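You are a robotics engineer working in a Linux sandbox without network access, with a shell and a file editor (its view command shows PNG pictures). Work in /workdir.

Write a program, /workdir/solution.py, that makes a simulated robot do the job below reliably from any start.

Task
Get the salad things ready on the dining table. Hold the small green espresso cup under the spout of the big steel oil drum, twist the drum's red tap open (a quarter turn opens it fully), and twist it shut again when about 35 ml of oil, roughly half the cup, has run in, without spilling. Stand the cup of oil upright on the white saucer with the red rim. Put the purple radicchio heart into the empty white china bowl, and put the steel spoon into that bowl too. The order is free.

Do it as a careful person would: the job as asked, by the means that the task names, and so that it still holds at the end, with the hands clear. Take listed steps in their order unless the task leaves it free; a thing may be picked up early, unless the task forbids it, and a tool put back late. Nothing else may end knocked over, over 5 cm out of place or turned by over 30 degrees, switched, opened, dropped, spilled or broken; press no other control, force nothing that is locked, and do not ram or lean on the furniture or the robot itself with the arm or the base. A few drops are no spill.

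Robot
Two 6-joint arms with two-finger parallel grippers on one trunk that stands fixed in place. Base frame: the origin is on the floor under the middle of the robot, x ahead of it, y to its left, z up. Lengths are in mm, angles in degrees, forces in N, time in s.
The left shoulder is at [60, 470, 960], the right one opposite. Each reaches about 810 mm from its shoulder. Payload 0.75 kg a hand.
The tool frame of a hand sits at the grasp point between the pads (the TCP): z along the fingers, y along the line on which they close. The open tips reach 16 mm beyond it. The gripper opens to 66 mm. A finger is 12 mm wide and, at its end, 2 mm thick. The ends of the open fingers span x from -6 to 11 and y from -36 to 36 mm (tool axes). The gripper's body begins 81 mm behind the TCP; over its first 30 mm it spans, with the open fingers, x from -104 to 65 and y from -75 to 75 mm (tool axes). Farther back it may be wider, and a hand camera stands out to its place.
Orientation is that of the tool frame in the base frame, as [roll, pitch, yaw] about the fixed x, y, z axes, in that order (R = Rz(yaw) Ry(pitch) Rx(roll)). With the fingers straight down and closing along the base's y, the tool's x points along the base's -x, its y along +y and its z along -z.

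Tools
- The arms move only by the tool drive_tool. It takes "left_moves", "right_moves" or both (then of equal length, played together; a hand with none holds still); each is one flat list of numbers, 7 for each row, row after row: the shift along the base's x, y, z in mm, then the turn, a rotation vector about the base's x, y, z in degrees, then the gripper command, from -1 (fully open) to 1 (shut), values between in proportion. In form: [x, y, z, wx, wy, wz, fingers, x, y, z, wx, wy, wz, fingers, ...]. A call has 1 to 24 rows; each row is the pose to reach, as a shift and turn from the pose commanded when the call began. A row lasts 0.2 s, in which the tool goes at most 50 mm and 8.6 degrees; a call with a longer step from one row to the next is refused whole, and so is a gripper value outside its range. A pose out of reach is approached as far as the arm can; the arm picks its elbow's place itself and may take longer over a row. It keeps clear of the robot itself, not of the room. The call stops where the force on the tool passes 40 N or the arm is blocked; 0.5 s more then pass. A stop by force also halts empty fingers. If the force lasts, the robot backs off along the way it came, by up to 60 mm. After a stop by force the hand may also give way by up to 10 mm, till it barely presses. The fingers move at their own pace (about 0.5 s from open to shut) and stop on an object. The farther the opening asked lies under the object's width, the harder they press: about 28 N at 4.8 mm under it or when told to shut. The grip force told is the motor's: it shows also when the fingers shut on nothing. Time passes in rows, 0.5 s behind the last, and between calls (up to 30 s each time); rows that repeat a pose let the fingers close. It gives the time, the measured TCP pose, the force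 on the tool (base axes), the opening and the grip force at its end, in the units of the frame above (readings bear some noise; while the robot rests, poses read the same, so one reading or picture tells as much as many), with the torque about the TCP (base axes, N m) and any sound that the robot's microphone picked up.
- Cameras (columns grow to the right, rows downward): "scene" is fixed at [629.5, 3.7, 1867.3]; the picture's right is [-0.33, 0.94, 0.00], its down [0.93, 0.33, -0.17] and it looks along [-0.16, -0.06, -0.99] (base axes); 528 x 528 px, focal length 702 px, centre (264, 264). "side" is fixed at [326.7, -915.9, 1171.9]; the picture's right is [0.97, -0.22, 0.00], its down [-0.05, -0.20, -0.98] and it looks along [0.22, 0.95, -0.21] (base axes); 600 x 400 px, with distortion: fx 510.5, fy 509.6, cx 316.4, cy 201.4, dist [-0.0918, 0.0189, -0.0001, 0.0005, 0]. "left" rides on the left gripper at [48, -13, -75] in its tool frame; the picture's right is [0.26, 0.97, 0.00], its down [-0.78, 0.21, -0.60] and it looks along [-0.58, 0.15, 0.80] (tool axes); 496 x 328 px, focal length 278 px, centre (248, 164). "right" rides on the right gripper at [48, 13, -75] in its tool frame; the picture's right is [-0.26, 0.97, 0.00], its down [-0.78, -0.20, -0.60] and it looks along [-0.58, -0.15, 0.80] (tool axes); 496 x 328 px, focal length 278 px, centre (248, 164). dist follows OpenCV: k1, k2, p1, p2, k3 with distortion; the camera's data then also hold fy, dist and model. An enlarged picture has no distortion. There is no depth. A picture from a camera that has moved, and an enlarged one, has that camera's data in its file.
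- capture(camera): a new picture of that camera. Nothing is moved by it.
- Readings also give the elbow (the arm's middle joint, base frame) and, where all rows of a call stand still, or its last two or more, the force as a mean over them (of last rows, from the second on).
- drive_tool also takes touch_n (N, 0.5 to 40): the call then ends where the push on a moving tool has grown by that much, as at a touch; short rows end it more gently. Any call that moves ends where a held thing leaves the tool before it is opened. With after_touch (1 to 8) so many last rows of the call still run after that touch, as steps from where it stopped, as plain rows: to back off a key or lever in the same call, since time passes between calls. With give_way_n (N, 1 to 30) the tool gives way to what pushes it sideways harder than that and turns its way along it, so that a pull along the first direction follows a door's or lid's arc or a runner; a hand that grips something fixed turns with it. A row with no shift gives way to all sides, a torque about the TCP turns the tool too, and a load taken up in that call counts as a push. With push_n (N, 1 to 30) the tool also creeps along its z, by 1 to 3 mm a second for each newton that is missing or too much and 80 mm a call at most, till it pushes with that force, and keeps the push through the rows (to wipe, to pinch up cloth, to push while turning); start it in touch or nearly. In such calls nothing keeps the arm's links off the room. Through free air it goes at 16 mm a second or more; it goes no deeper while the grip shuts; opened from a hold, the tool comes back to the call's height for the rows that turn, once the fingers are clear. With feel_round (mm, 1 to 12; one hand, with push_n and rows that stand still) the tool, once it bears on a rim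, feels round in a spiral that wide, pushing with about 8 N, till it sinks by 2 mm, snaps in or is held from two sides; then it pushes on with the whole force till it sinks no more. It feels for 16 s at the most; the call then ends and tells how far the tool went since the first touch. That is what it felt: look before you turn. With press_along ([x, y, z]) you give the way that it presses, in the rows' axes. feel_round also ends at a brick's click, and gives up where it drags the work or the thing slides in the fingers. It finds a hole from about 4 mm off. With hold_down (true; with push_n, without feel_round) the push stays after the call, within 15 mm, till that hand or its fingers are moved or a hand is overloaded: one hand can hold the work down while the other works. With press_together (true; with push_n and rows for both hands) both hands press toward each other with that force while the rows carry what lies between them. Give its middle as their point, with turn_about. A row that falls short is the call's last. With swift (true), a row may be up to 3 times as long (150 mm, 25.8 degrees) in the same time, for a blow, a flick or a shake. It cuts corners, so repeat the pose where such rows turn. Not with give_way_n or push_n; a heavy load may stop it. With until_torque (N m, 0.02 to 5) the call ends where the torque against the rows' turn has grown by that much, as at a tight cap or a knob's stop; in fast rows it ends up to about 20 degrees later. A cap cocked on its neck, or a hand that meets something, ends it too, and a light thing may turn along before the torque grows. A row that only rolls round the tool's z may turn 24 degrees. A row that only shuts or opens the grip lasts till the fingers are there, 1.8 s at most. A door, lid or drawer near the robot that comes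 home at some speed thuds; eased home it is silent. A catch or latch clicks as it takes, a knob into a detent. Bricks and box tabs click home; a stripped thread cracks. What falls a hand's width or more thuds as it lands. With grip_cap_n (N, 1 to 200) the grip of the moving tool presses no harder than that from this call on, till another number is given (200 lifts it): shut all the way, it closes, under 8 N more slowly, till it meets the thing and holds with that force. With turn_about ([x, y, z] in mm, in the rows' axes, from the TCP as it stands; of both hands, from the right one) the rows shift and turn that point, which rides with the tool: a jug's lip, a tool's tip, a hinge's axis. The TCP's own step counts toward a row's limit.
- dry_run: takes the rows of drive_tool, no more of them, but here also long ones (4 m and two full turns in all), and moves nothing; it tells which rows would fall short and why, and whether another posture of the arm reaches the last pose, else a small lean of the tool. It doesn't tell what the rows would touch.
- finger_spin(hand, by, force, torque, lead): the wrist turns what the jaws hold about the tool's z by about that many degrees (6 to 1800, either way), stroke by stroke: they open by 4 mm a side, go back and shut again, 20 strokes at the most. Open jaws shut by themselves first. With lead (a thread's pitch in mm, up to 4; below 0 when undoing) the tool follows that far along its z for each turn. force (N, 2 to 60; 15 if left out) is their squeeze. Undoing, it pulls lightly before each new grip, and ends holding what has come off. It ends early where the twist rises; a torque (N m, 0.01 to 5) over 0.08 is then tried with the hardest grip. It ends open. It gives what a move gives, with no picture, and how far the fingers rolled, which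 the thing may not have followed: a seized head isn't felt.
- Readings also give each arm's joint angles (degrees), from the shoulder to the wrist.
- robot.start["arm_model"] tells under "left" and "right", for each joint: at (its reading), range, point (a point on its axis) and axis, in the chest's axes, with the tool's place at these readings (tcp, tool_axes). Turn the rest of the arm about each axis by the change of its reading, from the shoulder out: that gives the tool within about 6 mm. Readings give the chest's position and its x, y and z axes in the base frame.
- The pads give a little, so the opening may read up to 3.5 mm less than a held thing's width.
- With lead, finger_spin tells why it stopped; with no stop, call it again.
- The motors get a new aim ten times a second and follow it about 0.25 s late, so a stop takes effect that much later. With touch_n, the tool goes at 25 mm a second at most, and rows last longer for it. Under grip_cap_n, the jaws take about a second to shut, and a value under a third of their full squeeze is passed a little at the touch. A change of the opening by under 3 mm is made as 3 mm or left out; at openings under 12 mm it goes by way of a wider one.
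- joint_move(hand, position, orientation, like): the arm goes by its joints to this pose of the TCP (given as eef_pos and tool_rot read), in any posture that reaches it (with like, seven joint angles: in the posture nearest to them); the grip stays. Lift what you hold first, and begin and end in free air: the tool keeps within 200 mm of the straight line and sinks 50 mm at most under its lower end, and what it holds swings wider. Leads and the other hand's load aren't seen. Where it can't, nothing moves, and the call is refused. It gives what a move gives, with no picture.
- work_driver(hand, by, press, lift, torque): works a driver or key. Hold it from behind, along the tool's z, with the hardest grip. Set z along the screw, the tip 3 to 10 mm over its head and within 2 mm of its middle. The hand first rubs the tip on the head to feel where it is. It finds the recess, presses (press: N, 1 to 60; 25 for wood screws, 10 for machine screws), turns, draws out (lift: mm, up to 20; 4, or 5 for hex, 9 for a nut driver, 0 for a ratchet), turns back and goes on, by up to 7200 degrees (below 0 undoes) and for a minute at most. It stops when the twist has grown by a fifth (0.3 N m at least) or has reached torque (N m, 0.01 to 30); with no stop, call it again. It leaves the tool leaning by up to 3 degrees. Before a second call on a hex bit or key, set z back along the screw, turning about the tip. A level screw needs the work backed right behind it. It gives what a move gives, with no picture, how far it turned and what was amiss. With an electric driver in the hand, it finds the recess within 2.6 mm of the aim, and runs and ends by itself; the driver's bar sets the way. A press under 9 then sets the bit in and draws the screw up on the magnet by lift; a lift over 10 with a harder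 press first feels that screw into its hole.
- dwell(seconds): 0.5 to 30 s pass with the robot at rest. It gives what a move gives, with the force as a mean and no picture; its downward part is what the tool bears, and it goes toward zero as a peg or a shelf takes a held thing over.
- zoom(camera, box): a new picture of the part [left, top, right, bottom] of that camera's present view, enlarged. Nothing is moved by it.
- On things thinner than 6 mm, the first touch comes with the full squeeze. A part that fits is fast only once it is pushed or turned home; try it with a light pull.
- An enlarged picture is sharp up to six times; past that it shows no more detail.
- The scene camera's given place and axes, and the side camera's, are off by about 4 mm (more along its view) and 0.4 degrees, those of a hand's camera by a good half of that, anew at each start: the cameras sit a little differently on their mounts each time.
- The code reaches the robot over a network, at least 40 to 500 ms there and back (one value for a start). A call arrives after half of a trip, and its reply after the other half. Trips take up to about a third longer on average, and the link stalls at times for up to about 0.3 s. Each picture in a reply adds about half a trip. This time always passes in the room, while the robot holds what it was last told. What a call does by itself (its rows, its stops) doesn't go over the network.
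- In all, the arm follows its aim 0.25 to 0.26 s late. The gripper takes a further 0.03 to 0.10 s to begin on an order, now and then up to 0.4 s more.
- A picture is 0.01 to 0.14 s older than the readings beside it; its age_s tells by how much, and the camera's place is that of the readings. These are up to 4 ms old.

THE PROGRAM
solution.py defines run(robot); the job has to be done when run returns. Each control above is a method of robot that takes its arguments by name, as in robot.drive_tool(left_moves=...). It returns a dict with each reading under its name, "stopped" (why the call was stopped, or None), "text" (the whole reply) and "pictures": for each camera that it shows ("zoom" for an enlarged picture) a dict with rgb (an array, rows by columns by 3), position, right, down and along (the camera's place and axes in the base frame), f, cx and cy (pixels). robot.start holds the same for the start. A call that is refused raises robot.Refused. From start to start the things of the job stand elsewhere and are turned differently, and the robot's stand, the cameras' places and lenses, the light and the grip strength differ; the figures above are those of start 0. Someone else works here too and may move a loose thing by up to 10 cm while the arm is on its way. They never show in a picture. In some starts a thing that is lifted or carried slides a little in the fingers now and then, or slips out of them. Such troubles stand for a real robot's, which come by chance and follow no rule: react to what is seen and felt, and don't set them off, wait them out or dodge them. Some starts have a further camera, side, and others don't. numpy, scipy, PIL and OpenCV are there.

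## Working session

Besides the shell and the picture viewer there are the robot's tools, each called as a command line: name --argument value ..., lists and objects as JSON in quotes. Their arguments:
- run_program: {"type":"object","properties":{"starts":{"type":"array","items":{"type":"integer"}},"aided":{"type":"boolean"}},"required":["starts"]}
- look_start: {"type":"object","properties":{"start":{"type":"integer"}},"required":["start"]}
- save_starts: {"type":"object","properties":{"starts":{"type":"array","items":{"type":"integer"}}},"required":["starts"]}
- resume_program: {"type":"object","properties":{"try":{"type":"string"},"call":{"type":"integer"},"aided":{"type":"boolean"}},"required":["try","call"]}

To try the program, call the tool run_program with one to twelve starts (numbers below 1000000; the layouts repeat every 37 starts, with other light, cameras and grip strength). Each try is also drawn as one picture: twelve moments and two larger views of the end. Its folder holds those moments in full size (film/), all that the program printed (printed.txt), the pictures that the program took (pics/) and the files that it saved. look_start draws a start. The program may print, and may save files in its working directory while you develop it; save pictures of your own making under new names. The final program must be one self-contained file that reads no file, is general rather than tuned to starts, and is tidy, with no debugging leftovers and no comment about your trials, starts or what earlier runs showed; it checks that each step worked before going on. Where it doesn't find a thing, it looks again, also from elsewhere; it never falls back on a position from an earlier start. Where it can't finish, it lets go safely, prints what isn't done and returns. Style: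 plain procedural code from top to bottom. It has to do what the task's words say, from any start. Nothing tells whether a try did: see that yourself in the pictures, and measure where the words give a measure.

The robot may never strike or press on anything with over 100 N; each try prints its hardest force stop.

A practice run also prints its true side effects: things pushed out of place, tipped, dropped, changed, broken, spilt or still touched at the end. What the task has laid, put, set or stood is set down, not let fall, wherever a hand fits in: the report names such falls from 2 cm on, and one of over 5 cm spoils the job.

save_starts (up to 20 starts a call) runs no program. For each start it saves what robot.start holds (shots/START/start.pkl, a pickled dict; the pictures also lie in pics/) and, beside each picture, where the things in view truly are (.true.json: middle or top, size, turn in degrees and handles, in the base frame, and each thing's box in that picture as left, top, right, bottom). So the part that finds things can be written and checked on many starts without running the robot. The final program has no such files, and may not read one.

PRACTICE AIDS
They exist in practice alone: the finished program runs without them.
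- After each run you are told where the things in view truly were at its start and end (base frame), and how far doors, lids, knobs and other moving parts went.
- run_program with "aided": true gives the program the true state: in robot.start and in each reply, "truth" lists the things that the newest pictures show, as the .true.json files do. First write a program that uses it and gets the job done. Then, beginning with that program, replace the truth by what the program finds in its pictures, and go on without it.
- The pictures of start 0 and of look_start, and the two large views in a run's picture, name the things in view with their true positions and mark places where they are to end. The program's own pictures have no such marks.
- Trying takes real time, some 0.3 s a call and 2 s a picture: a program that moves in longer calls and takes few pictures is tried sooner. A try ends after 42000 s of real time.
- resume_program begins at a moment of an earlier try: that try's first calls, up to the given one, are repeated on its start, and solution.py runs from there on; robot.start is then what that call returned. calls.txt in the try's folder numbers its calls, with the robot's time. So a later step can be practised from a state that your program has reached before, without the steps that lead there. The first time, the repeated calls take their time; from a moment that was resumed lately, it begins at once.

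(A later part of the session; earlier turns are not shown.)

```bash
cd /workdir && for d in $(ls -d runs/* | tail -1); do echo $d; grep -E "TRIAL|Trace|STOP|slant|Error|swivel r" $d/log.txt | grep -v "\[-4. -4. -4.\]" | sed -E 's/.*swivel r .*-> ([-0-9.]+) at \[ *[-0-9.]+ +[-0-9.]+ +([0-9.]+) *\].*/\1(z\2)/' | cut -c1-120 | tr '\n' ' ' | sed -E 's/(creep \[[^]]*\])/\1\n/g'; done
```

```text
runs/065_start27
[126 208s] slant [18.  20.8] 5.5(z900.2) 5.8(z899.1) [133 217s] TRIAL dx 0 dz 3 ok True at [ 0.3 -5.1  0.7] tap -0.0 creep [0. 0.]
 7.2(z904.5) 8.6(z902.1) [145 231s] TRIAL dx 0 dz 5 ok True at [ 1.  -6.   3.7] tap -0.0 creep [0. 0.]
 5.5(z902.1) 7.2(z903.5) [155 244s] TRIAL dx 0 dz 5 ok True at [ 1.8 -6.1  5.1] tap -0.0 creep [0. 0.]
 4.6(z905.3) 5.4(z904.3) [165 256s] TRIAL dx 0 dz 6 ok True at [ 2.1 -5.7  5.9] tap -0.0 creep [0. 0.]
 5.3(z903.9) 6.4(z907.3) [173 266s] TRIAL dx 0 dz 6 ok True at [-0.6 -6.2  8.9] tap -0.0 creep [1. 0.]
 5.5(z901.2) 6.0(z903.3) [185 281s] TRIAL dx 0 dz 7 ok True at [ 1.4 -5.2  4.9] tap -0.0 creep [1. 0.]
 5.9(z904.9) 6.3(z905.3) [196 295s] TRIAL dx 0 dz 4 ok True at [-0.3 -6.3  6.9] tap -0.0 creep [ 2. -1.]
 4.1(z901.9) 4.8(z904.9) [210 311s] TRIAL dx 0 dz 5 ok True at [ 1.9 -6.7  6.5] tap -0.0 creep [ 2. -1.]
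 3.8(z900.5) -10.4(z909.3) 5.0(z902.2) [222 326s] TRIAL dx -5 dz 5 ok True at [-4.3 -5.5  3.8] tap 1.0 creep [ 1. -1.]
 6.1(z904.7) 6.4(z894.1) [236 342s] TRIAL dx -5 dz 6 ok True at [-2.1 -6.1 -4.3] tap -0.0 creep [1. 1.]
 5.3(z897.7) 5.6(z894.4) [248 357s] TRIAL dx -6 dz 5 ok True at [-2.7 -5.6 -4. ] tap -0.0 creep [2. 1.]
 6.3(z899.9) 6.9(z895.3) [258 369s] TRIAL dx -7 dz 4 ok True at [-3.2 -5.1 -3.1] tap -0.0 creep [2. 1.]
 [270 382s] TRIAL dx -7 dz 6 ok False at [-2.6 -0.4  0. ] tap 0.0 creep [2. 1.]
 6.5(z899.7) 7.2(z900.6) [278 392s] TRIAL dx -8 dz 5 ok True at [-4.3 -5.4  2.2] tap -0.0 creep [2. 1.]
 4.5(z897.6) 5.1(z892.1) [290 407s] TRIAL dx -8 dz 4 ok True at [-1.7 -5.7 -6.3] tap -0.0 creep [2. 1.]
 6.5(z897.4) 8.1(z898.) [299 418s] TRIAL dx -9 dz 5 ok True at [-3.1 -7.  -0.4] tap -0.0 creep [2. 1.]
 4.7(z900.7) 5.9(z897.9) [310 431s] TRIAL dx -6 dz 7 ok True at [-3.4 -6.  -0.5] tap -0.0 creep [0. 3.]
 [320 442s] TRIAL dx -8 dz 6 ok False at [-3.6 -0.   0.7] tap 0.0 creep [0. 3.]
 5.8(z896.7) 9.5(z888.) [328 452s] TRIAL dx -9 dz 3 ok True at [ -0.4  -8.2 -10.4] tap -0.0 creep [0. 3.]
 4.4(z899.7) 1.0(z890.9) 1.9(z895.1) [343 470s] TRIAL dx -7 dz 5 ok True at [-0.2 -2.7 -3.3] tap -0.0 creep [2. 4.]
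 
```

```bash
cd /workdir; wc src/*.py; cat mk.sh; cat brief.sh
```

```text
  320  1828 13593 src/a_motion.py
  269  1816 14230 src/b_vision.py
  113   746  5250 src/c_plan.py
  285  1776 13023 src/d_handle.py
  410  2356 18076 src/e_oil.py
   38   119  1209 src/f_run.py
 1435  8641 65381 total
#!/bin/sh
# mk.sh [trial.py]  -> solution.py with the development wrapper
cat src/*.py wrap.py $1 > solution.py && python -c "import solution"
#!/bin/sh
# brief.sh RUN  -> key lines of each start's log
for d in runs/$1_start*; do echo "== $d"; grep -vE "STOPPED" $d/log.txt | grep -E "OIL|grip|STOP|SHORT|REFUSED|in bowl .* False|on saucer False|straddle False|twist .* False|felt None|REAR UP|TURNED|near spoon|Traceback" | sed -E "s/\{'name.*//; s/OIL ([0-9.]+) .*elev/OIL \1 elev/; s/near spoon .* q/near spoon q/; s/true \[[^]]*\] //" | cut -c1-110 | tr '\n' ';' | sed 's/;/; /g'; echo; done
```

```bash
cd /workdir; cat src/a_motion.py src/c_plan.py
```

```text
"""Put the radicchio and the spoon into the bowl, fill the cup at the oil tap and stand it on the saucer.

Things are found by fitting their outlines to the scene camera's pictures, and again from close by with a hand's
camera. The right hand moves the spoon and the radicchio and works the tap, while the left hand holds the cup.
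Lengths are in mm and angles in degrees. A thing's pose is [x, y, z, yaw, tilt about x, tilt about y].
"""
import cv2
import numpy as np
from scipy.optimize import differential_evolution, least_squares
from scipy.signal import fftconvolve
from scipy.spatial.transform import Rotation

UP = np.array([0.0, 0.0, 1.0])
TABLE = 790.0
SHOULDER = {"left": np.array([60.0, 470.0, 960.0]), "right": np.array([60.0, -470.0, 960.0])}
MIRROR = {"left": -1.0, "right": 1.0}
UPPER_ARM, FOREARM, WRIST, ELBOW_KINK = 305.85, 300.0, 199.7, 11.23
BASE, ELBOW = np.eye(7)[[0, 3]]
DEAD_BAND = np.array([0.11, 1.15, 0.0, 0.3, 0.2, 0.14, 0.2])
USUAL_SAG = np.array([0.0, 1.5, 0.0, 0.45, 0.0, 0.1, 0.0])
SAG_SPREAD = np.array([0.1, 0.6, 0.0, 0.3, 0.0, 0.2, 0.0])
PARKED = np.array([10.0, -30.0, 0.0, 125.0, 0.0, 50.0, 0.0])
JOINT_LIMITS = np.array([[-174.0, -69.8, 0.0, 18.0, -174.0, -104.0, -174.0], [174.0, 69.8, 0.0, 177.0, 174.0, 104.0, 174.0]])
WIDE = 66.0
NOTHING = np.zeros((0, 3))

# What is known so far: each arm's state, the poses of the things that stand free, which of them have seemed moved,
# and the progress at the tap.
arms = {}
things = {}
doubted = set()
oil = {}


class Unfinished(Exception):
    """A step that could not be done."""


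# Geometry

def unit(v):
    v = np.asarray(v, float)
    return v / np.maximum(np.linalg.norm(v, axis=-1, keepdims=True), 1e-9)


def length(v):
    return np.linalg.norm(v, axis=-1)


def turn(rotation_vector):
    return Rotation.from_rotvec(rotation_vector, degrees=True).as_matrix()


def turn_of(matrix):
    return Rotation.from_matrix(matrix).as_rotvec(degrees=True)


def euler(order, *angles):
    angles = np.stack(np.broadcast_arrays(*angles), -1).astype(float)
    matrices = Rotation.from_euler(order, angles.reshape(-1, len(order)), degrees=True).as_matrix()
    return matrices.reshape(angles.shape[:-1] + (3, 3))


def level(heading):
    h = np.radians(heading)
    return np.stack([np.cos(h), np.sin(h), np.zeros_like(h)], -1)


def heading_of(v):
    return np.degrees(np.arctan2(v[..., 1], v[..., 0]))


def wrap(angle):
    return (angle + 180.0) % 360.0 - 180.0


def grid(*values):
    return np.stack(np.meshgrid(*values, indexing="ij"), -1).reshape(-1, len(values)).astype(float)


def ring(radius, z, count=36):
    return radius * level(np.arange(count) * 360.0 / count) + z * UP


def axes_of(x):
    return turn([x[4], x[5], 0]) @ turn([0, 0, x[3]])


def placed(points, x):
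    return np.asarray(points, float) @ axes_of(x).T + x[:3]


def local(points, x):
    return (points - x[:3]) @ axes_of(x)


def upright(point, yaw=0.0):
    return np.r_[point, yaw, 0.0, 0.0]


def spread(points, origin, axes):
    return origin[..., None, :] + points @ np.swapaxes(axes, -1, -2)


def tool_axes(heading, dip, roll=0.0):
    """Tool frames whose fingers point along a heading and dip below level; at roll 0 the camera is underneath."""
    return euler("ZYZ", heading, 90.0 + np.asarray(dip), roll)


# Arms

def arm_pose(hand, q):
    q = np.moveaxis(q, -1, 0)
    side = MIRROR[hand]
    upper, fore = (euler("ZY", side * q[0], q[1] + bend) for bend in (ELBOW_KINK, q[3]))
    axes = fore @ euler("ZYZ", side * q[4], q[5], side * q[6])
    return SHOULDER[hand] + UPPER_ARM * upper[..., 2] + FOREARM * fore[..., 2] + WRIST * axes[..., 2], axes


def reach_with(hand, point, wrist, hand_length=WRIST):
    """Joint angles that put the tool on a point with the given wrist angles; too far away leaves the elbow straight."""
    side, to = MIRROR[hand], point - SHOULDER[hand]
    x, y, z = np.moveaxis(FOREARM * UP + hand_length * euler("ZY", side * wrist[..., 0], wrist[..., 1])[..., 2], -1, 0)
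    out, link = np.sqrt(np.maximum(length(to[..., :2]) ** 2 - y ** 2, 1.0)), np.hypot(x, z)
    bend = np.arccos(np.clip((out ** 2 + to[..., 2] ** 2 - UPPER_ARM ** 2 - link ** 2) / (2 * UPPER_ARM * link), -1, 1))
    lean = np.arctan2(out, to[..., 2]) - np.arctan2(link * np.sin(bend), UPPER_ARM + link * np.cos(bend))
    upper = np.stack([side * (heading_of(to) - np.degrees(np.arctan2(y, out))), np.degrees(lean) - ELBOW_KINK, 0 * lean,
                      np.degrees(bend - np.arctan2(x, z)) + ELBOW_KINK], -1)
    return np.concatenate([upper, np.broadcast_to(wrist, upper.shape[:-1] + (3,))], -1)


def wrist_angles(hand, inner, twist):
    """With a twist of the forearm: the wrist angles nearest to a tool frame in the forearm's, and how far they miss."""
    inner = euler("Z", -MIRROR[hand] * twist) @ inner
    pitch, roll = np.arctan2(inner[..., 0, 2], inner[..., 2, 2]), np.arctan2(inner[..., 1, 0], inner[..., 1, 1])
    return np.stack([twist, np.degrees(pitch), MIRROR[hand] * np.degrees(roll)], -1), np.degrees(np.abs(inner[..., 1, 2]))


def arm_joints(hand, tcp, axes):
    """Joint angles for tool poses, with the wrist wound up as little as may be."""
    q = reach_with(hand, tcp - WRIST * axes[..., 2], np.zeros(3), 0.0)
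    inner = np.swapaxes(arm_pose(hand, q)[1], -1, -2) @ axes
    twist = MIRROR[hand] * heading_of(inner[..., 2])
    one, other = (wrist_angles(hand, inner, wrap(twist + by))[0] for by in (0.0, 180.0))
    q[..., 4:] = np.where(np.abs(one[..., :1]) + np.abs(one[..., 2:]) > 180, other, one)
    return q


def nearest_joints(hand, tcp, axes, like):
    """Joint angles for a tool pose near like; the orientation gives a little rather than spin a straight wrist."""
    inner = arm_pose(hand, arm_joints(hand, tcp, axes) * [1, 1, 1, 1, 0, 0, 0])[1].T @ axes
    wrists, miss = wrist_angles(hand, inner, np.arange(-172.0, 172.1, 0.25))
    twist, pitch, roll = wrists.T
    roll = like[4] + like[6] - twist + wrap(twist + roll - like[4] - like[6])
    cost = (miss ** 2 + np.maximum(np.abs(roll) - 172, 0) ** 2 + (0.012 * twist) ** 2 + (0.012 * roll) ** 2
            + ((twist - like[4]) * (0.015 + 0.1 * np.abs(np.sin(np.radians(pitch))))) ** 2)
    return reach_with(hand, tcp, np.c_[twist, pitch, roll.clip(-172, 172)][cost.argmin()])


def joint_room(q):
    """Degrees left before the nearest joint limit; the elbow's is where the arm is nearly straight."""
    q = np.moveaxis(q, -1, 0)
    return np.min([69.5 - q[1], (q[3] - 24) / 2.5, (170 - np.abs(q[4])) / 3, (100 - np.abs(q[5])) / 3,
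                   (170 - np.abs(q[6])) / 3], 0)


def take_readings(reply):
    for hand, arm in arms.items():
        arm["tcp"] = np.array(reply[hand + "_eef_pos"], float)
        arm["axes"] = Rotation.from_euler("xyz", reply[hand + "_tool_rot"], degrees=True).as_matrix()
        arm["joints"] = np.array(reply[hand + "_joint angles"], float)
        arm["gap"] = reply[hand + "_finger_gap"]


def pose(hand):
    return arms[hand]["tcp"], arms[hand]["axes"]


def short_steps(hand, before, aim):
    """Joint angles on the way to an aim, no farther apart than a row can go."""
    (a, from_axes), (b, to_axes) = arm_pose(hand, before), arm_pose(hand, aim)
    if length(b - a) < 46 and length(turn_of(to_axes @ from_axes.T)) < 7.3 and np.abs(aim - before).max() < 14:
        return [aim]
    middle = (before + aim) / 2
    return short_steps(hand, before, middle) + short_steps(hand, middle, aim)


def swing_to(robot, hand, q):
    """Let the robot itself go to joint angles; this also settles what it takes to be its commanded pose."""
    tcp, axes = arm_pose(hand, q)
    orientation = Rotation.from_matrix(axes).as_euler("xyz", degrees=True)
    try:
        reply = robot.joint_move(hand=hand, position=tcp.tolist(), orientation=orientation.tolist(), like=q.tolist())
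    except robot.Refused:
        return
    take_readings(reply)
    arms[hand]["aim"] = arms[hand]["joints"] - arms[hand]["sag"] if reply["stopped"] else q


def drive(robot, hand, aims, widths=None, **options):
    """Command joint angles and finger openings, one set a row, in as few calls as may be; false when cut short."""
    arm = arms[hand]
    aims = np.clip(aims, *JOINT_LIMITS)
    widths = np.broadcast_to(arm["width"] if widths is None else widths, len(aims))
    steps = [(q, width) for before, aim, width in zip([arm["aim"], *aims], aims, widths)
             for q in short_steps(hand, before, aim)]
    while steps:
        tcp, axes = arm_pose(hand, arm["aim"])
        rows = []
        while steps and len(rows) < 24 and (not rows or length(rows[-1][3:6]) < 70):
            aim, width = steps.pop(0)
            row_tcp, row_axes = arm_pose(hand, aim)
            rows.append(np.r_[row_tcp - tcp, turn_of(row_axes @ axes.T), np.clip(1 - 2 * width / WIDE, -1, 1)])
        reply = robot.drive_tool(**{hand + "_moves": np.ravel(rows).tolist()}, **options)
        take_readings(reply)
        arm.update(aim=aim, width=width)
        cut_short = reply["stopped"] or "out of reach" in reply["text"]
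        if cut_short or np.abs(aim - arm["joints"]).max() > 60:
            arm["aim"] = arm["joints"] - arm["sag"]
            if "left the tool" in (reply["stopped"] or ""):
                arm["load"] = NOTHING
            if not reply["stopped"]:
                swing_to(robot, hand, arm["aim"])
            return not (cut_short or steps)
    return True


def follow(robot, hand, path, widths=None, free=True):
    """Go through joint angles, leading each joint by its friction and its sag; the sag is learnt in free air."""
    arm = arms[hand]
    first = last = arm["joints"]
    lead = np.clip(arm["aim"] + arm["sag"] - first, -DEAD_BAND, DEAD_BAND)
    aims = []
    for q in path:
        lead = np.clip(lead + 25 * (q - last), -DEAD_BAND, DEAD_BAND)
        aims.append(q + lead - arm["sag"])
        last = q
    if not drive(robot, hand, aims, widths):
        return False
    if free and np.allclose(arm["aim"], aims[-1]):
        behind = arm["aim"] - arm["joints"]
        sliding = (np.abs(lead) == DEAD_BAND) & ((arm["joints"] - first) * np.sign(lead) > 0.1)
        lead = np.where(sliding, lead, np.clip(behind + arm["sag"], -DEAD_BAND, DEAD_BAND))
        arm["sag"] = np.clip(0.4 * arm["sag"] + 0.6 * (lead - behind), USUAL_SAG - SAG_SPREAD, USUAL_SAG + SAG_SPREAD)
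    return True


def eased(count):
    t = np.arange(1, count + 2)[:, None].clip(max=count) / count
    return t * t * (3 - 2 * t)


def line(hand, tcp, axes, step):
    """Joint angles along a straight line towards a tool pose, at most step mm apart, as far as the arm reaches."""
    start, start_axes = pose(hand)
    first = arms[hand]["joints"]
    stops = np.linspace(tcp, start, 60)
    ends = arm_joints(hand, stops, axes)
    tcp = stops[np.argmax((ends[:, 1] < 70.0) & (ends[:, 3] > 22))]
    change = nearest_joints(hand, tcp, axes, first) - first
    swing = max(length(turn_of(axes @ start_axes.T)), abs(change[4]) / 3)
    t = eased(int(1.5 * max(length(tcp - start) / step, swing / min(6.0, step / 2.5))) + 2)
    return reach_with(hand, start + t * (tcp - start), (first + t * change)[:, 4:])


def rear_up(robot, hand):
    """Draw a stretched arm in by bobbing the hand, so that shoulder and elbow always turn the same way."""
    arm = arms[hand]
    before = arm["joints"]
    follow(robot, hand, before + eased(7) * [0, -12.0, 0, -2.0, 0, 0, 0], free=False)
    risen = (before[1] - arm["joints"][1]) / 12.0
    follow(robot, hand, arm["joints"] + risen * eased(4) * [0, 2.5, 0, 13.0, 0, 0, 0], free=False)


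def persist(robot, hand, plan, width=None, free=True):
    """Follow a path that is planned for a pace, the fingers keeping step if a new opening is given.

    Joint friction reads as a force, most of all when shoulder and elbow of a stretched arm turn against each
    other. So a move that is stopped is planned again from where the hand has got to.
    """
    arm = arms[hand]
    for pace in (1.0, 1.0, 0.6, 0.6, 0.4):
        path = plan(pace)
        widths = None if width is None else arm["width"] + eased(len(path) - 1)[:, 0] * (width - arm["width"])
        if follow(robot, hand, path, widths, free):
            return True
        if arm["joints"][3] < min(46, path[-1][3] - 2):
            rear_up(robot, hand)
    return False


def move(robot, hand, tcp, axes=None, step=25.0, width=None, free=True):
    axes = arms[hand]["axes"] if axes is None else axes
    return persist(robot, hand, lambda pace: line(hand, tcp, axes, step * pace), width, free)


def trim_height(robot, hand, z):
    """Set the tool's height with the elbow alone, which has far less friction than the shoulder."""
    arm = arms[hand]
    for _ in range(4):
        if abs(z - arm["tcp"][2]) < 1.3:
            return
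        rise = arm_pose(hand, arm["joints"] + ELBOW)[0][2] - arm["tcp"][2]
        follow(robot, hand, [arm["joints"] + ELBOW * (z - arm["tcp"][2]) / rise] * 2)


def swivel(robot, hand, q, offsets, width=None):
    """Swing the arm from q about its base alone, which keeps its height, through offsets to its left, one a row.

    Gives the offset that the tool has reached.
    """
    out = arm_pose(hand, q)[0] - SHOULDER[hand]
    per_degree = np.radians(length(out[:2]))
    drive(robot, hand, q - arms[hand]["sag"] + np.outer(offsets, BASE) * MIRROR[hand] / per_degree, width)
    return (heading_of(arms[hand]["tcp"] - SHOULDER[hand]) - heading_of(out)) * per_degree


def set_fingers(robot, hand, width, rows=4, **options):
    drive(robot, hand, [arms[hand]["aim"]] * rows, width, **options)
    return arms[hand]["gap"]


# Planning

ROOMY = 20.0

# The hand behind its fingers, as ranges of x, y and z in the tool frame: rails, cameras and wrist.
HAND_BODY = [((-35, 32), (-74, 74), (-96, -88)), ((-22, 22), (-74, 74), (-88, -66)), ((44, 65), (-25, 25), (-94, -72)),
             ((-107, -57), (-23, 23), (-135, -95)), ((-30, 28), (-35, 35), (-220, -96))]

# Obstacles, as ranges of x, y and z and a corner radius in each thing's own frame. The tap's frame also holds
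# what stands around it: pipe, spout, drum, block, fruit bowl and two chair backs.
BLOCKS = {
    "cup": [((-28, 28), (-28, 28), (-26, 26), 28), ((20, 50), (-5, 5), (-16, 21), 4)],
    "saucer": [((-58, 58), (-58, 58), (-13, 2), 58)],
    "radicchio": [((-35, 35), (-28, 28), (-26, 24), 28)],
    "spoon": [((-94, 31), (-6, 6), (-9, 6), 5), ((31, 95), (-20, 20), (-9, 8), 19)],
    "bowl": [((-101, 101), (-101, 101), (-74, 4), 101)],
    "lever": [((-65, 53), (-8, 8), (-14, 6), 0), ((-65, 12), (-9, 9), (-32, -14), 0), ((-7, 7), (-7, 7), (-52, -32), 7),
              ((-325, -61), (-132, 132), (-114, 326), 132), ((-330, -58), (-136, 136), (-114, -63), 0),
              ((-325, 25), (180, 530), (-114, 106), 175), ((-380, 38), (-320, -262), (-900, -12), 0),
              ((322, 385), (190, 600), (-900, -30), 0)],
}
BOWL_WALL = [(0, -67), (40, -67), (62, -52), (72, -34), (80, -7), (100, 3)]


def hand_parts(width):
    """The hand as blocks of eight corners in the tool frame, the two fingers first."""
    tip, middle, root = (grid(xs, np.add(ys, width / 2), [z]) for xs, ys, z in
                         (((-7, 8), (0, 3), 16), ((-29, 27), (7, 24), -45), ((-22, 22), (7, 25), -66)))
    fingers = [np.vstack(ends) * [1, side, 1] for ends in ((tip, middle), (middle, root)) for side in (1, -1)]
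    return fingers + [grid(*ranges) for ranges in HAND_BODY]


def hand_points(width):
    points = []
    for corners in hand_parts(width):
        block = corners.reshape(2, 2, 2, 3)
        for _ in range(3):
            block = np.moveaxis(np.linspace(*block, int(length(block[1] - block[0]).max() / 22) + 2), 0, 2)
        points.append(block.reshape(-1, 3))
    return np.vstack(points)


def corner_distance(a, b):
    return np.sqrt(np.maximum(a, 0) ** 2 + np.maximum(b, 0) ** 2) + np.minimum(np.maximum(a, b), 0)


def distances_to(name, points):
    """Signed distances from points to each block of a thing."""
    p = np.moveaxis(local(points, things[name]), -1, 0).astype(np.float32, order="C")
    distances = []
    for *ranges, radius in BLOCKS[name]:
        x, y, z = (np.abs(at - (low + high) / 2) - (high - low) / 2 for at, (low, high) in zip(p, ranges))
        distances.append(corner_distance(corner_distance(x + radius, y + radius) - radius, z))
    if name == "bowl":
        out = np.hypot(p[0], p[1])
        over = [((p[2] - z0) * (r1 - r0) - (out - r0) * (z1 - z0)) / float(np.hypot(r1 - r0, z1 - z0))
                for (r0, z0), (r1, z1) in zip(BOWL_WALL, BOWL_WALL[1:])]
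        distances = [np.max([distances[0], np.min(over[:-1], 0), over[-1]], 0)]
    return distances


def clearances(points, skip=()):
    """How near a cloud of points comes to the table and to each obstacle."""
    distances = [d for name in things if name not in skip for d in distances_to(name, points)]
    return np.array([d.min(-1) for d in [points[..., 2] - TABLE, *distances]])


def crowding(points, skip=(), room=ROOMY):
    return np.sum(np.maximum(room - clearances(points, skip), 0) ** 2, 0)


def strain(hand, tcp, axes):
    """Zero for a pose well within the arm's reach; it rises steeply to about 700 at the limit, and on beyond it."""
    q = arm_joints(hand, tcp, axes)
    excess = np.maximum(6 - joint_room(q), 0) + length(arm_pose(hand, q)[0] - tcp) / 3
    return 6 * excess ** 2 + 0.4 * excess ** 4


def best_of(cost, bounds):
    found = differential_evolution(lambda x: cost(*x), bounds, strategy="randtobest1bin", popsize=20, maxiter=70, tol=0.0,
                                   recombination=0.9, seed=0, polish=False, vectorized=True, updating="deferred")
    return found.x, found.fun


def way_out(axes):
    """The direction in which a hand backs away: between straight up and back along its fingers."""
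    return unit(UP - axes[..., 2])


def arc_to(hand, q, pace):
    """A path by the joints that leans the arm back on the way to pass over things, even with a load that dangles."""
    arm = arms[hand]
    points = np.vstack([hand_points(arm["gap"]), arm["load"], np.outer(length(arm["load"]), UP)])
    t = eased(int(max(length(arm_pose(hand, q)[0] - arm["tcp"]) / 22, np.abs(q - arm["joints"]).max() / 4) / pace) + 4)
    for lean in range(0, 40, 5):
        path = arm["joints"] + t * (q - arm["joints"]) - np.sin(np.pi * t) * [0, lean, 0, 0, 0, 0, 0]
        room = clearances(spread(points, *arm_pose(hand, np.vstack([arm["joints"], path]))))
        if np.all(room.min(1) > np.minimum(room[:, [0, -1]].min(1) - 3, 30)):
            break
    return path


def travel(robot, hand, q):
    return persist(robot, hand, lambda pace: arc_to(hand, q, pace))


def park(robot, hand):
    if np.abs(arms[hand]["joints"] - PARKED).max() > 6:
        travel(robot, hand, PARKED)
        arms[hand]["sag"] = USUAL_SAG
        swing_to(robot, hand, PARKED)
```

```bash
cd /workdir; cat src/e_oil.py
```

```text
# The cup

CUP_DIP, TURNING_DIP = 30.0, 60.0
SKEWS = np.arange(-46.0, 47.0, 2.0)
UNDER_SPOUT = np.array([4.0, -8.0, -88.0])
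SLIDE = 40.0


def cup_grasp(centre, skew=0.0, dip=CUP_DIP):
    """The left hand on a cup, pointing away from its shoulder or skewed from that."""
    heading = heading_of(centre - SHOULDER["left"]) + skew
    return centre + 14 * UP - 2 * level(heading), tool_axes(heading, dip)


def skew_costs(centre, skip=(), dip=CUP_DIP):
    tcp, axes = cup_grasp(centre, SKEWS, dip)
    crowd = sum(crowding(spread(hand_points(WIDE), tcp - back * axes[..., 2], axes), skip) for back in (0, 50))
    return crowd + strain("left", tcp, axes) + 0.05 * SKEWS ** 2


def take_cup(robot, tcp, axes):
    goal = close_in(robot, "left", "cup", tcp, axes, [(-8, 60), (-3, 28)])
    return goal and move(robot, "left", *goal, step=8.0, free=False) and grip(robot, "left", "cup", tcp, axes)


def turn_cup(robot, centre, skews):
    """Take the cup from above, where its handle is less in the way, and turn it on the spot."""
    if take_cup(robot, *cup_grasp(centre, skews[0], TURNING_DIP)) and lift_cup(robot, 10.0):
        move(robot, "left", *as_read("left", *cup_grasp(centre + 10 * UP, skews[-1], TURNING_DIP)), step=10.0)
    put_down(robot, "left")


def pick_cup(robot):
    """Take the cup from the side, with its handle ahead of the fingers or between them."""
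    find(robot, "lever")
    for turns_left in (2, 1, 0):
        find(robot, "cup")
        cup = things["cup"]
        off = np.abs(wrap(cup[3] - heading_of(cup[:3] - SHOULDER["left"]) - SKEWS))
        plain, steep = (skew_costs(cup[:3], ["cup"], dip) for dip in (CUP_DIP, TURNING_DIP))
        costs = plain + 3 * np.maximum(np.minimum(off - 42, 154 - off), 0) ** 2
        if costs.min() < max(plain.min() + 500, steep.min()) or not turns_left:
            break
        turn_cup(robot, cup[:3], SKEWS[steep <= steep.min() + 70])
    clear_of_spout = length(cup[:2] - things["lever"][:2]) > 36
    return take_cup(robot, *cup_grasp(cup[:3], SKEWS[costs.argmin()])) and (clear_of_spout or slide_cup(robot, -SLIDE))


def upright_at(q, tcp, cup_axis):
    """Joint angles near q, with its twist of the forearm, that hold the cup upright at a point."""
    def misses(change):
        at, axes = arm_pose("left", q + change * [1, 1, 0, 1, 0, 1, 1])
        return np.r_[at - tcp, 100 * (axes @ cup_axis)[:2], 0.15 * change]

    return q + least_squares(misses, np.zeros(7), max_nfev=8).x * [1, 1, 0, 1, 0, 1, 1]


def move_cup(robot, centre, skew=0.0):
    """Carry the cup to a place, in a line that bulges out round the tap as far as it must."""
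    arm = arms["left"]
    grasp = cup_grasp(centre, skew)
    tcp, axes = as_read("left", *grasp)
    change = arm_joints("left", *grasp) - arm["joints"]
    t = eased(int(max(length(tcp - arm["tcp"]) / 8, np.abs(change).max() / 4)) + 2)
    guesses = arm["joints"] + t * change
    points = np.vstack([hand_points(arm["gap"]), arm["load"]])
    lines = [arm["tcp"] + t * (tcp - arm["tcp"]) + np.sin(np.pi * t) * bulge * level(things["lever"][3])
             for bulge in (0, 30, 60, 90)]
    crowd = [crowding(spread(points, tcps - arm["bias"][0], arm_pose("left", guesses)[1]), room=8.0).max() for tcps in lines]
    tcps = lines[np.argmin(np.add(crowd, [0, 20, 30, 40]))]
    return follow(robot, "left", [upright_at(q, at, axes[2]) for q, at in zip(guesses, tcps)]) and holding("left")


def lift_cup(robot, by):
    return move(robot, "left", pose("left")[0] + by * UP, step=8.0) and holding("left")


def slide_cup(robot, by):
    return abs(swivel(robot, "left", arms["left"]["joints"], by * eased(9)[:, 0]) - by) < 7 and holding("left")


def hover_cup(robot):
    """Feel for the table and hold the cup just off it, wherever it has slid in the fingers."""
    tcp, axes = pose("left")
    touched = touch_down(robot, "left", 24.0)
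    height = pose("left")[0][2] + 3.5
    move(robot, "left", np.r_[tcp[:2], height], axes, step=6.0, free=False)
    trim_height(robot, "left", height)
    return touched and holding("left")


def cup_is_off(robot, point, by):
    """Whether the scene camera, unless its view is blocked, shows the cup far from a point of the tap's frame."""
    under = placed(UNDER_SPOUT + 3 * UP, things["lever"])
    picture = look(robot, "scene", under, 75.0)
    picture["seen"] &= ~behind(picture, placed(LEVER, things["lever"]), 0.001)
    if sample(picture["seen"], project(picture, under + CUP_MOUTH)).mean() < 0.35:
        return False
    cup, quality = find_on_table(picture, "cup", under, 20.0, 1.0)
    return quality < 0.3 or length((local(cup[:3], things["lever"]) - point)[:2]) > by


def stand_beside_spout(robot):
    """Standing the cup there sets it upright; it is located, unless the hand hides it, and gripped at the right height."""
    under = placed(UNDER_SPOUT, things["lever"])
    beside = under - 58 * level(heading_of(under - SHOULDER["left"]))
    arrived = lift_cup(robot, 30.0) and move_cup(robot, beside + 30 * UP)
    if arrived and tipped_cup(robot) is not None:
        put_down(robot, "left")
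        return False
    if not (arrived and touch_down(robot, "left", 54.0) and holding("left")):
        return False
    set_fingers(robot, "left", WIDE)
    arms["left"]["load"] = NOTHING
    tcp, height = pose("left")[0], as_read("left", *cup_grasp(beside))[0][2]
    if abs(tcp[2] - height) > 5:
        move(robot, "left", np.r_[tcp[:2], height], step=6.0)
    cup = from_above(robot, "cup", beside, 0.38)
    things["cup"] = upright(beside) if cup is None else cup
    return grip(robot, "left", "cup", *cup_grasp(things["cup"][:3]))


def hold_under_spout(robot):
    """The spout is barely higher than the cup, so the cup is slid in from the front, just off the table."""
    out = placed(UNDER_SPOUT, things["lever"]) - SHOULDER["left"]
    front = SHOULDER["left"] + turn(-np.degrees(SLIDE / length(out[:2])) * UP) @ out
    height = pose("left")[0][2]
    if not (lift_cup(robot, 10.0) and move_cup(robot, front + 8 * UP) and hover_cup(robot)
            and abs(pose("left")[0][2] - height - 3) < 8):
        return False
    if slide_cup(robot, SLIDE) and not cup_is_off(robot, UNDER_SPOUT, 9.0):
        return True
    slide_cup(robot, -SLIDE)
    return False


# The tap

OIL_ML, MOST_AT_ONCE, USUAL_FLOW = 35.0, 15.0, 8.5
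FORK, FORK_OPEN = 26.0, 38.0
FORK_TIPS = np.array([36.5, 0.0, -3.0])
OPEN_ANGLE = 36.0
FEEL, PRESS = 15.0, 19.0
WATCH = np.array([135.0, 95.0, 122.0])
CUP_INSIDE = np.array([[-22.0, 13.5], [-10.4, 22.0], [7.0, 23.9], [25.0, 24.9]])


def fork_pose(lever, slant, offset=(0.0, 0.0, 0.0)):
    """The right hand, camera on top, with its fingertips astride the lever or at an offset in the lever's frame."""
    skew, dip = slant
    axes = tool_axes(lever[3] + 180 + skew, dip, 180.0)
    tips = FORK_TIPS + np.multiply.outer(skew, [0, -0.15, 0]) + offset
    return placed(tips, lever) - 16 * axes[..., 2], axes


def fork_slant():
    """Skew and dip keep the right hand off the left one and its wrist bent; as much of them as the reach allows."""
    lever = things["lever"]
    least = np.clip(wrap(heading_of(lever[:3] - SHOULDER["right"]) - lever[3] + 180) + 7, 0, 17)

    def cost(skew, dip):
        return strain("right", *fork_pose(lever, (skew, dip), (-10, 0, 8))) - 10 * skew - 8 * dip

    return best_of(cost, [(least, 18), (15, 30)])[0]


def watch_pose(lever, slant):
    """The right hand with its camera looking past the lever at the cup's far wall."""
    axes = tool_axes(lever[3] + 200 + slant[0] / 3, min(slant[1], 25.0), 180.0)
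    return placed(WATCH, lever) - axes @ [48, 13, -75], axes


def unturned(lever):
    """A sighting of the lever with its known yaw, anchored where the fingers meet it."""
    yaw = things["lever"][3]
    return upright(placed([33, 0, 0], lever) - 33 * level(yaw), yaw)


def feel_lever(robot, slant):
    """The lever's place as the right arm reads it: seen from two places, and its top felt with the fingertips."""
    seen = things["lever"]
    for offset, reach in (((20, 25, 45), 35.0), ((0, 0, 34), 15.0)):
        move(robot, "right", *fork_pose(unturned(seen), slant, offset), step=12.0, width=54.0)
        picture = look(robot, "right")
        seen, quality = find_near(picture, MODELS["lever"], unturned(seen), reach)
        if quality < 0.55:
            return None
    move(robot, "right", *fork_pose(unturned(seen), slant, (0, 0, 34)), step=12.0)
    touched = set_fingers(robot, "right", 6.0, grip_cap_n=30.0) < 9 and touch_down(robot, "right", 42.0)
    tcp, axes = pose("right")
    guess = upright([*seen[:2], (tcp + axes @ [-6.5, 0, 16])[2] - 6], seen[3])
    lever = unturned(fit(picture, MODELS["lever"], seen, guess, [10, 10, 0.1, 10, 1, 1])[0])
    move(robot, "right", tcp + 14 * UP, step=8.0, free=False)
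    move(robot, "right", *fork_pose(lever, slant, (36, 6, 28)), step=12.0, width=FORK_OPEN)
    return lever if touched else None


def straddle(robot, lever, slant, out=0.0, aside=0.0):
    """Come in along the lever, a finger on either side of it, to an offset in its frame; false if the hand is off."""
    for offset in ((36, aside + 6, 0), (out, aside, 0)):
        tcp, axes = fork_pose(lever, slant, offset)
        move(robot, "right", tcp, axes, step=10.0, width=FORK_OPEN)
        trim_height(robot, "right", tcp[2])
        if np.any(np.abs((pose("right")[0] - tcp) @ axes_of(lever)) > [7.0, 7.0, 4.5]):
            return False
    return True


def press_shut(robot, q, stop, extra):
    """Push the lever against its stop, which is expected at a sideways offset from q; gives the offset reached."""
    return swivel(robot, "right", q, [stop - 3, stop + extra / 2] + [stop + extra] * 2, FORK)


def withdraw(robot, lever, slant):
    swivel(robot, "right", arms["right"]["joints"], [-4.0] * 3, FORK_OPEN)
    move(robot, "right", *fork_pose(lever, slant, (36, 6, 0)), step=10.0)
    move(robot, "right", *watch_pose(lever, slant), step=15.0, width=WIDE)


def twist_tap(robot, lever, slant, rows):
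    """Feel the stop, then swing the lever open, hold it for so many rows and swing it shut, all in one call.

    If the lever's end catches on the finger, the hand at once eases off, sinks a little and swings it shut again.
    """
    if not straddle(robot, lever, slant):
        return False
    q = arms["right"]["joints"]
    stop = press_shut(robot, q, 4.0, FEEL)
    if not -8.0 < stop < FEEL - 2:
        return False
    tcp, axes = pose("right")
    arm = local(tcp + 16 * axes[:, 2], lever)[0] + 0.22 * slant[0]
    stroke = arm * np.tan(np.radians(OPEN_ANGLE)) + FORK - 8
    swing = np.r_[-4, -0.6 * stroke, [-stroke] * (rows + 1), -0.5 * stroke, 2, PRESS, PRESS]
    reached = swivel(robot, "right", q, stop + swing)
    for sink in (0.5, 0.9):
        if reached < stop - 5:
            reached = swivel(robot, "right", q + sink * ELBOW, [reached - 8] * 2 + [stop + 2] + [stop + PRESS] * 2)
    if reached < stop:
        press_shut(robot, q, stop, PRESS + 6)
    return True


def lever_angle(robot, lever):
    """How far the lever stands open, as seen from above or else from the right hand; any creep of the drum is noted."""
    seen = from_above(robot, "lever", things["lever"])
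    if seen is None:
        seen, quality = find_near(look(robot, "right"), MODELS["lever"], lever, 25.0)
        return wrap(seen[3] - lever[3]) if quality > 0.8 else OPEN_ANGLE / 2
    lever[:2] += seen[:2] - things["lever"][:2]
    things["lever"][:2] = seen[:2]
    return wrap(seen[3] - things["lever"][3])


def make_sure_shut(robot, slant):
    """Push harder at the lever's end while it looks open; what hard pushes leave of its angle is the camera's error."""
    lever = oil["lever"]
    for extra, tolerance in ((4, 2.0), (8, 3.5), (14, 5.0), (20, 8.0), (26, 8.0)):
        withdraw(robot, lever, slant)
        angle = lever_angle(robot, lever)
        if angle < tolerance:
            return
        aside = 44 * np.sin(np.radians(angle))
        straddle(robot, lever, slant, 8 - angle / 3, aside)
        press_shut(robot, arms["right"]["joints"], aside + 4, PRESS + extra)
    raise Unfinished("the tap could not be shut")


def oil_in(picture, cup):
    """Millilitres in the cup, from the line, level or slanted, at which its far wall turns from white to olive."""
    heights, around = np.arange(-20.0, 22.0, 0.25), np.arange(-70.0, 71.0, 2.0)
    eye = local(picture["position"], cup)
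    z = heights[:, None, None] + np.outer(np.arange(-8, 9), np.sin(np.radians(around)))
    wall = np.interp(z, *CUP_INSIDE.T)[..., None] * level(heading_of(-eye) + around) + z[..., None] * UP
    at_rim = wall + (eye - wall) * (25.3 - wall[..., 2:]) / (eye[2] - wall[..., 2:])
    visible = length(at_rim[..., :2]) < 23
    visible = visible[6:] & visible[:-6]
    blue = np.log(sample(cv2.GaussianBlur(picture["rgb"][..., 2], (0, 0), 1.0), project(picture, placed(wall, cup))) + 10)
    score = (np.sum(np.tanh(2.5 * (blue[6:] - blue[:-6])).clip(-0.2) * visible, 2) / np.maximum(visible.sum(2), 30)).max(1)
    if score.max() < 0.5:
        return 0.0
    return float(np.pi * np.sum(np.interp(heights[:score.argmax() + 3], *CUP_INSIDE.T) ** 2) * 0.25 / 1000 + 3.5)


def rim_in(picture, cup):
    """The cup's pose by its rim. The fit starts from too near, as an outline that is too small sticks inside the cup."""
    cup = search(picture, CUP_RIM, [upright(cup + 25 * unit(picture["position"] - cup))], 35.0, 1.2)
    for grain in (0.5, 0.3):
        cup, quality = fit(picture, CUP_RIM, cup, upright(cup[:3]), [5, 5, 5, 0.1, 6, 6], grain)
    return cup, quality


def measure_oil(robot, lever, expected):
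    """Read the level with the right hand's camera; an unclear or surprising reading is repeated from other places."""
    under = placed(UNDER_SPOUT + 8 * UP, lever)
    readings = []
    for looks_left in (3, 2, 1, 0):
        picture = look(robot, "right", under + 20 * UP, 50.0, look(robot, "right"))
        cup, quality = rim_in(picture, under)
        ml = oil_in(picture, cup)
        if quality > 0.4 and (ml or (looks_left < 2 and not oil["ml"])):
            readings.append(ml)
            if len(readings) > 1 or not oil["ml"] or abs(ml - expected) < 3:
                break
        move(robot, "right", pose("right")[0] + 12 * level(lever[3] + 90) + 8 * UP, step=12.0)
    if not readings:
        raise Unfinished("the oil's level could not be seen")
    return min(readings, key=lambda reading: abs(reading - expected))


def draw_oil(robot, slant):
    """Let the oil in by brisk turns of the tap, each timed by what the earlier ones brought."""
    lever, flow = None, USUAL_FLOW
    for _ in range(10):
        if oil["ml"] > OIL_ML - 2.5 or oil["seconds"] > 9.0 or not holding("left") or cup_is_off(robot, 0.0, 18.0):
            return
        if lever is None:
            lever = feel_lever(robot, slant)
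            continue
        if oil["seconds"]:
            flow = max(oil["ml"] / oil["seconds"], USUAL_FLOW / 2)
        rows = int(np.clip(round(min(OIL_ML - oil["ml"], MOST_AT_ONCE) / flow / 0.2) - 1, 1, 16))
        oil["lever"] = lever
        twisted = twist_tap(robot, lever, slant, rows)
        make_sure_shut(robot, slant)
        if twisted:
            oil["seconds"] += 0.2 * (rows + 1)
            oil["ml"] = measure_oil(robot, lever, flow * oil["seconds"])
        else:
            lever = None


def work_tap(robot, work):
    """Bring the right hand to the tap for some work; then take it away again, and a held cup from under the spout."""
    slant = fork_slant()
    ready = arm_joints("right", *fork_pose(things["lever"], slant, (40, 40, 60)))
    try:
        if travel(robot, "right", np.r_[PARKED[:4], ready[4:]]) and travel(robot, "right", ready):
            work(robot, slant)
    finally:
        back_away(robot, "right", 90.0)
        park(robot, "right")
        if holding("left"):
            hover_cup(robot)
            slide_cup(robot, -SLIDE)


def bring_under_spout(robot):
    for _ in range(3):
        if holding("left") and stand_beside_spout(robot) and hold_under_spout(robot):
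            return True
    return False


def fill_cup(robot):
    for _ in range(5):
        if pick_cup(robot) and bring_under_spout(robot):
            work_tap(robot, draw_oil)
        if oil["ml"] > OIL_ML - 5:
            return
        put_down(robot, "left")
    raise Unfinished(f"about {oil['ml']:.0f} ml ran in")


def carry_cup(robot, centre):
    return move_cup(robot, centre, SKEWS[skew_costs(centre - 24 * UP).argmin()])


def centre_over_saucer(robot):
    """Carry the cup over the saucer and centre it there by what the scene camera shows of both.

    A saucer that has been moved may lie hidden under the hand, so it is looked for from where the cup came.
    """
    arm = arms["left"]
    start = arm["tcp"] - arm["bias"][0] - 14 * UP
    for _ in range(7):
        over = things["saucer"][:3] + 45 * UP
        if not carry_cup(robot, over):
            return
        if has_stayed(robot, "saucer"):
            cup = from_above(robot, "cup", over)
            if cup is None or length(cup[:2] - over[:2]) < 5:
                return
            arm["bias"][0][:2] = (arm["tcp"] - cup_grasp(cup[:3])[0])[:2]
        elif not (carry_cup(robot, start) and survey(robot, ["saucer"])):
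            return


def stands_on_saucer(robot):
    find(robot, "saucer")
    return (seen_from_above(robot, "cup", things["saucer"][:3] + 21 * UP)
            and length(things["cup"][:2] - things["saucer"][:2]) < 14)


def serve_cup(robot):
    for _ in range(4):
        if survey(robot, ["saucer"]) and (holding("left") or pick_cup(robot)) and lift_cup(robot, 28.0):
            centre_over_saucer(robot)
        put_down(robot, "left")
        if stands_on_saucer(robot):
            return
    raise Unfinished("it could not be held")


def check_tap(robot):
    """The tap has to be shut still when all else is done."""
    if "lever" in things and oil["lever"] is not None and lever_angle(robot, oil["lever"]) > 3:
        work_tap(robot, make_sure_shut)
```

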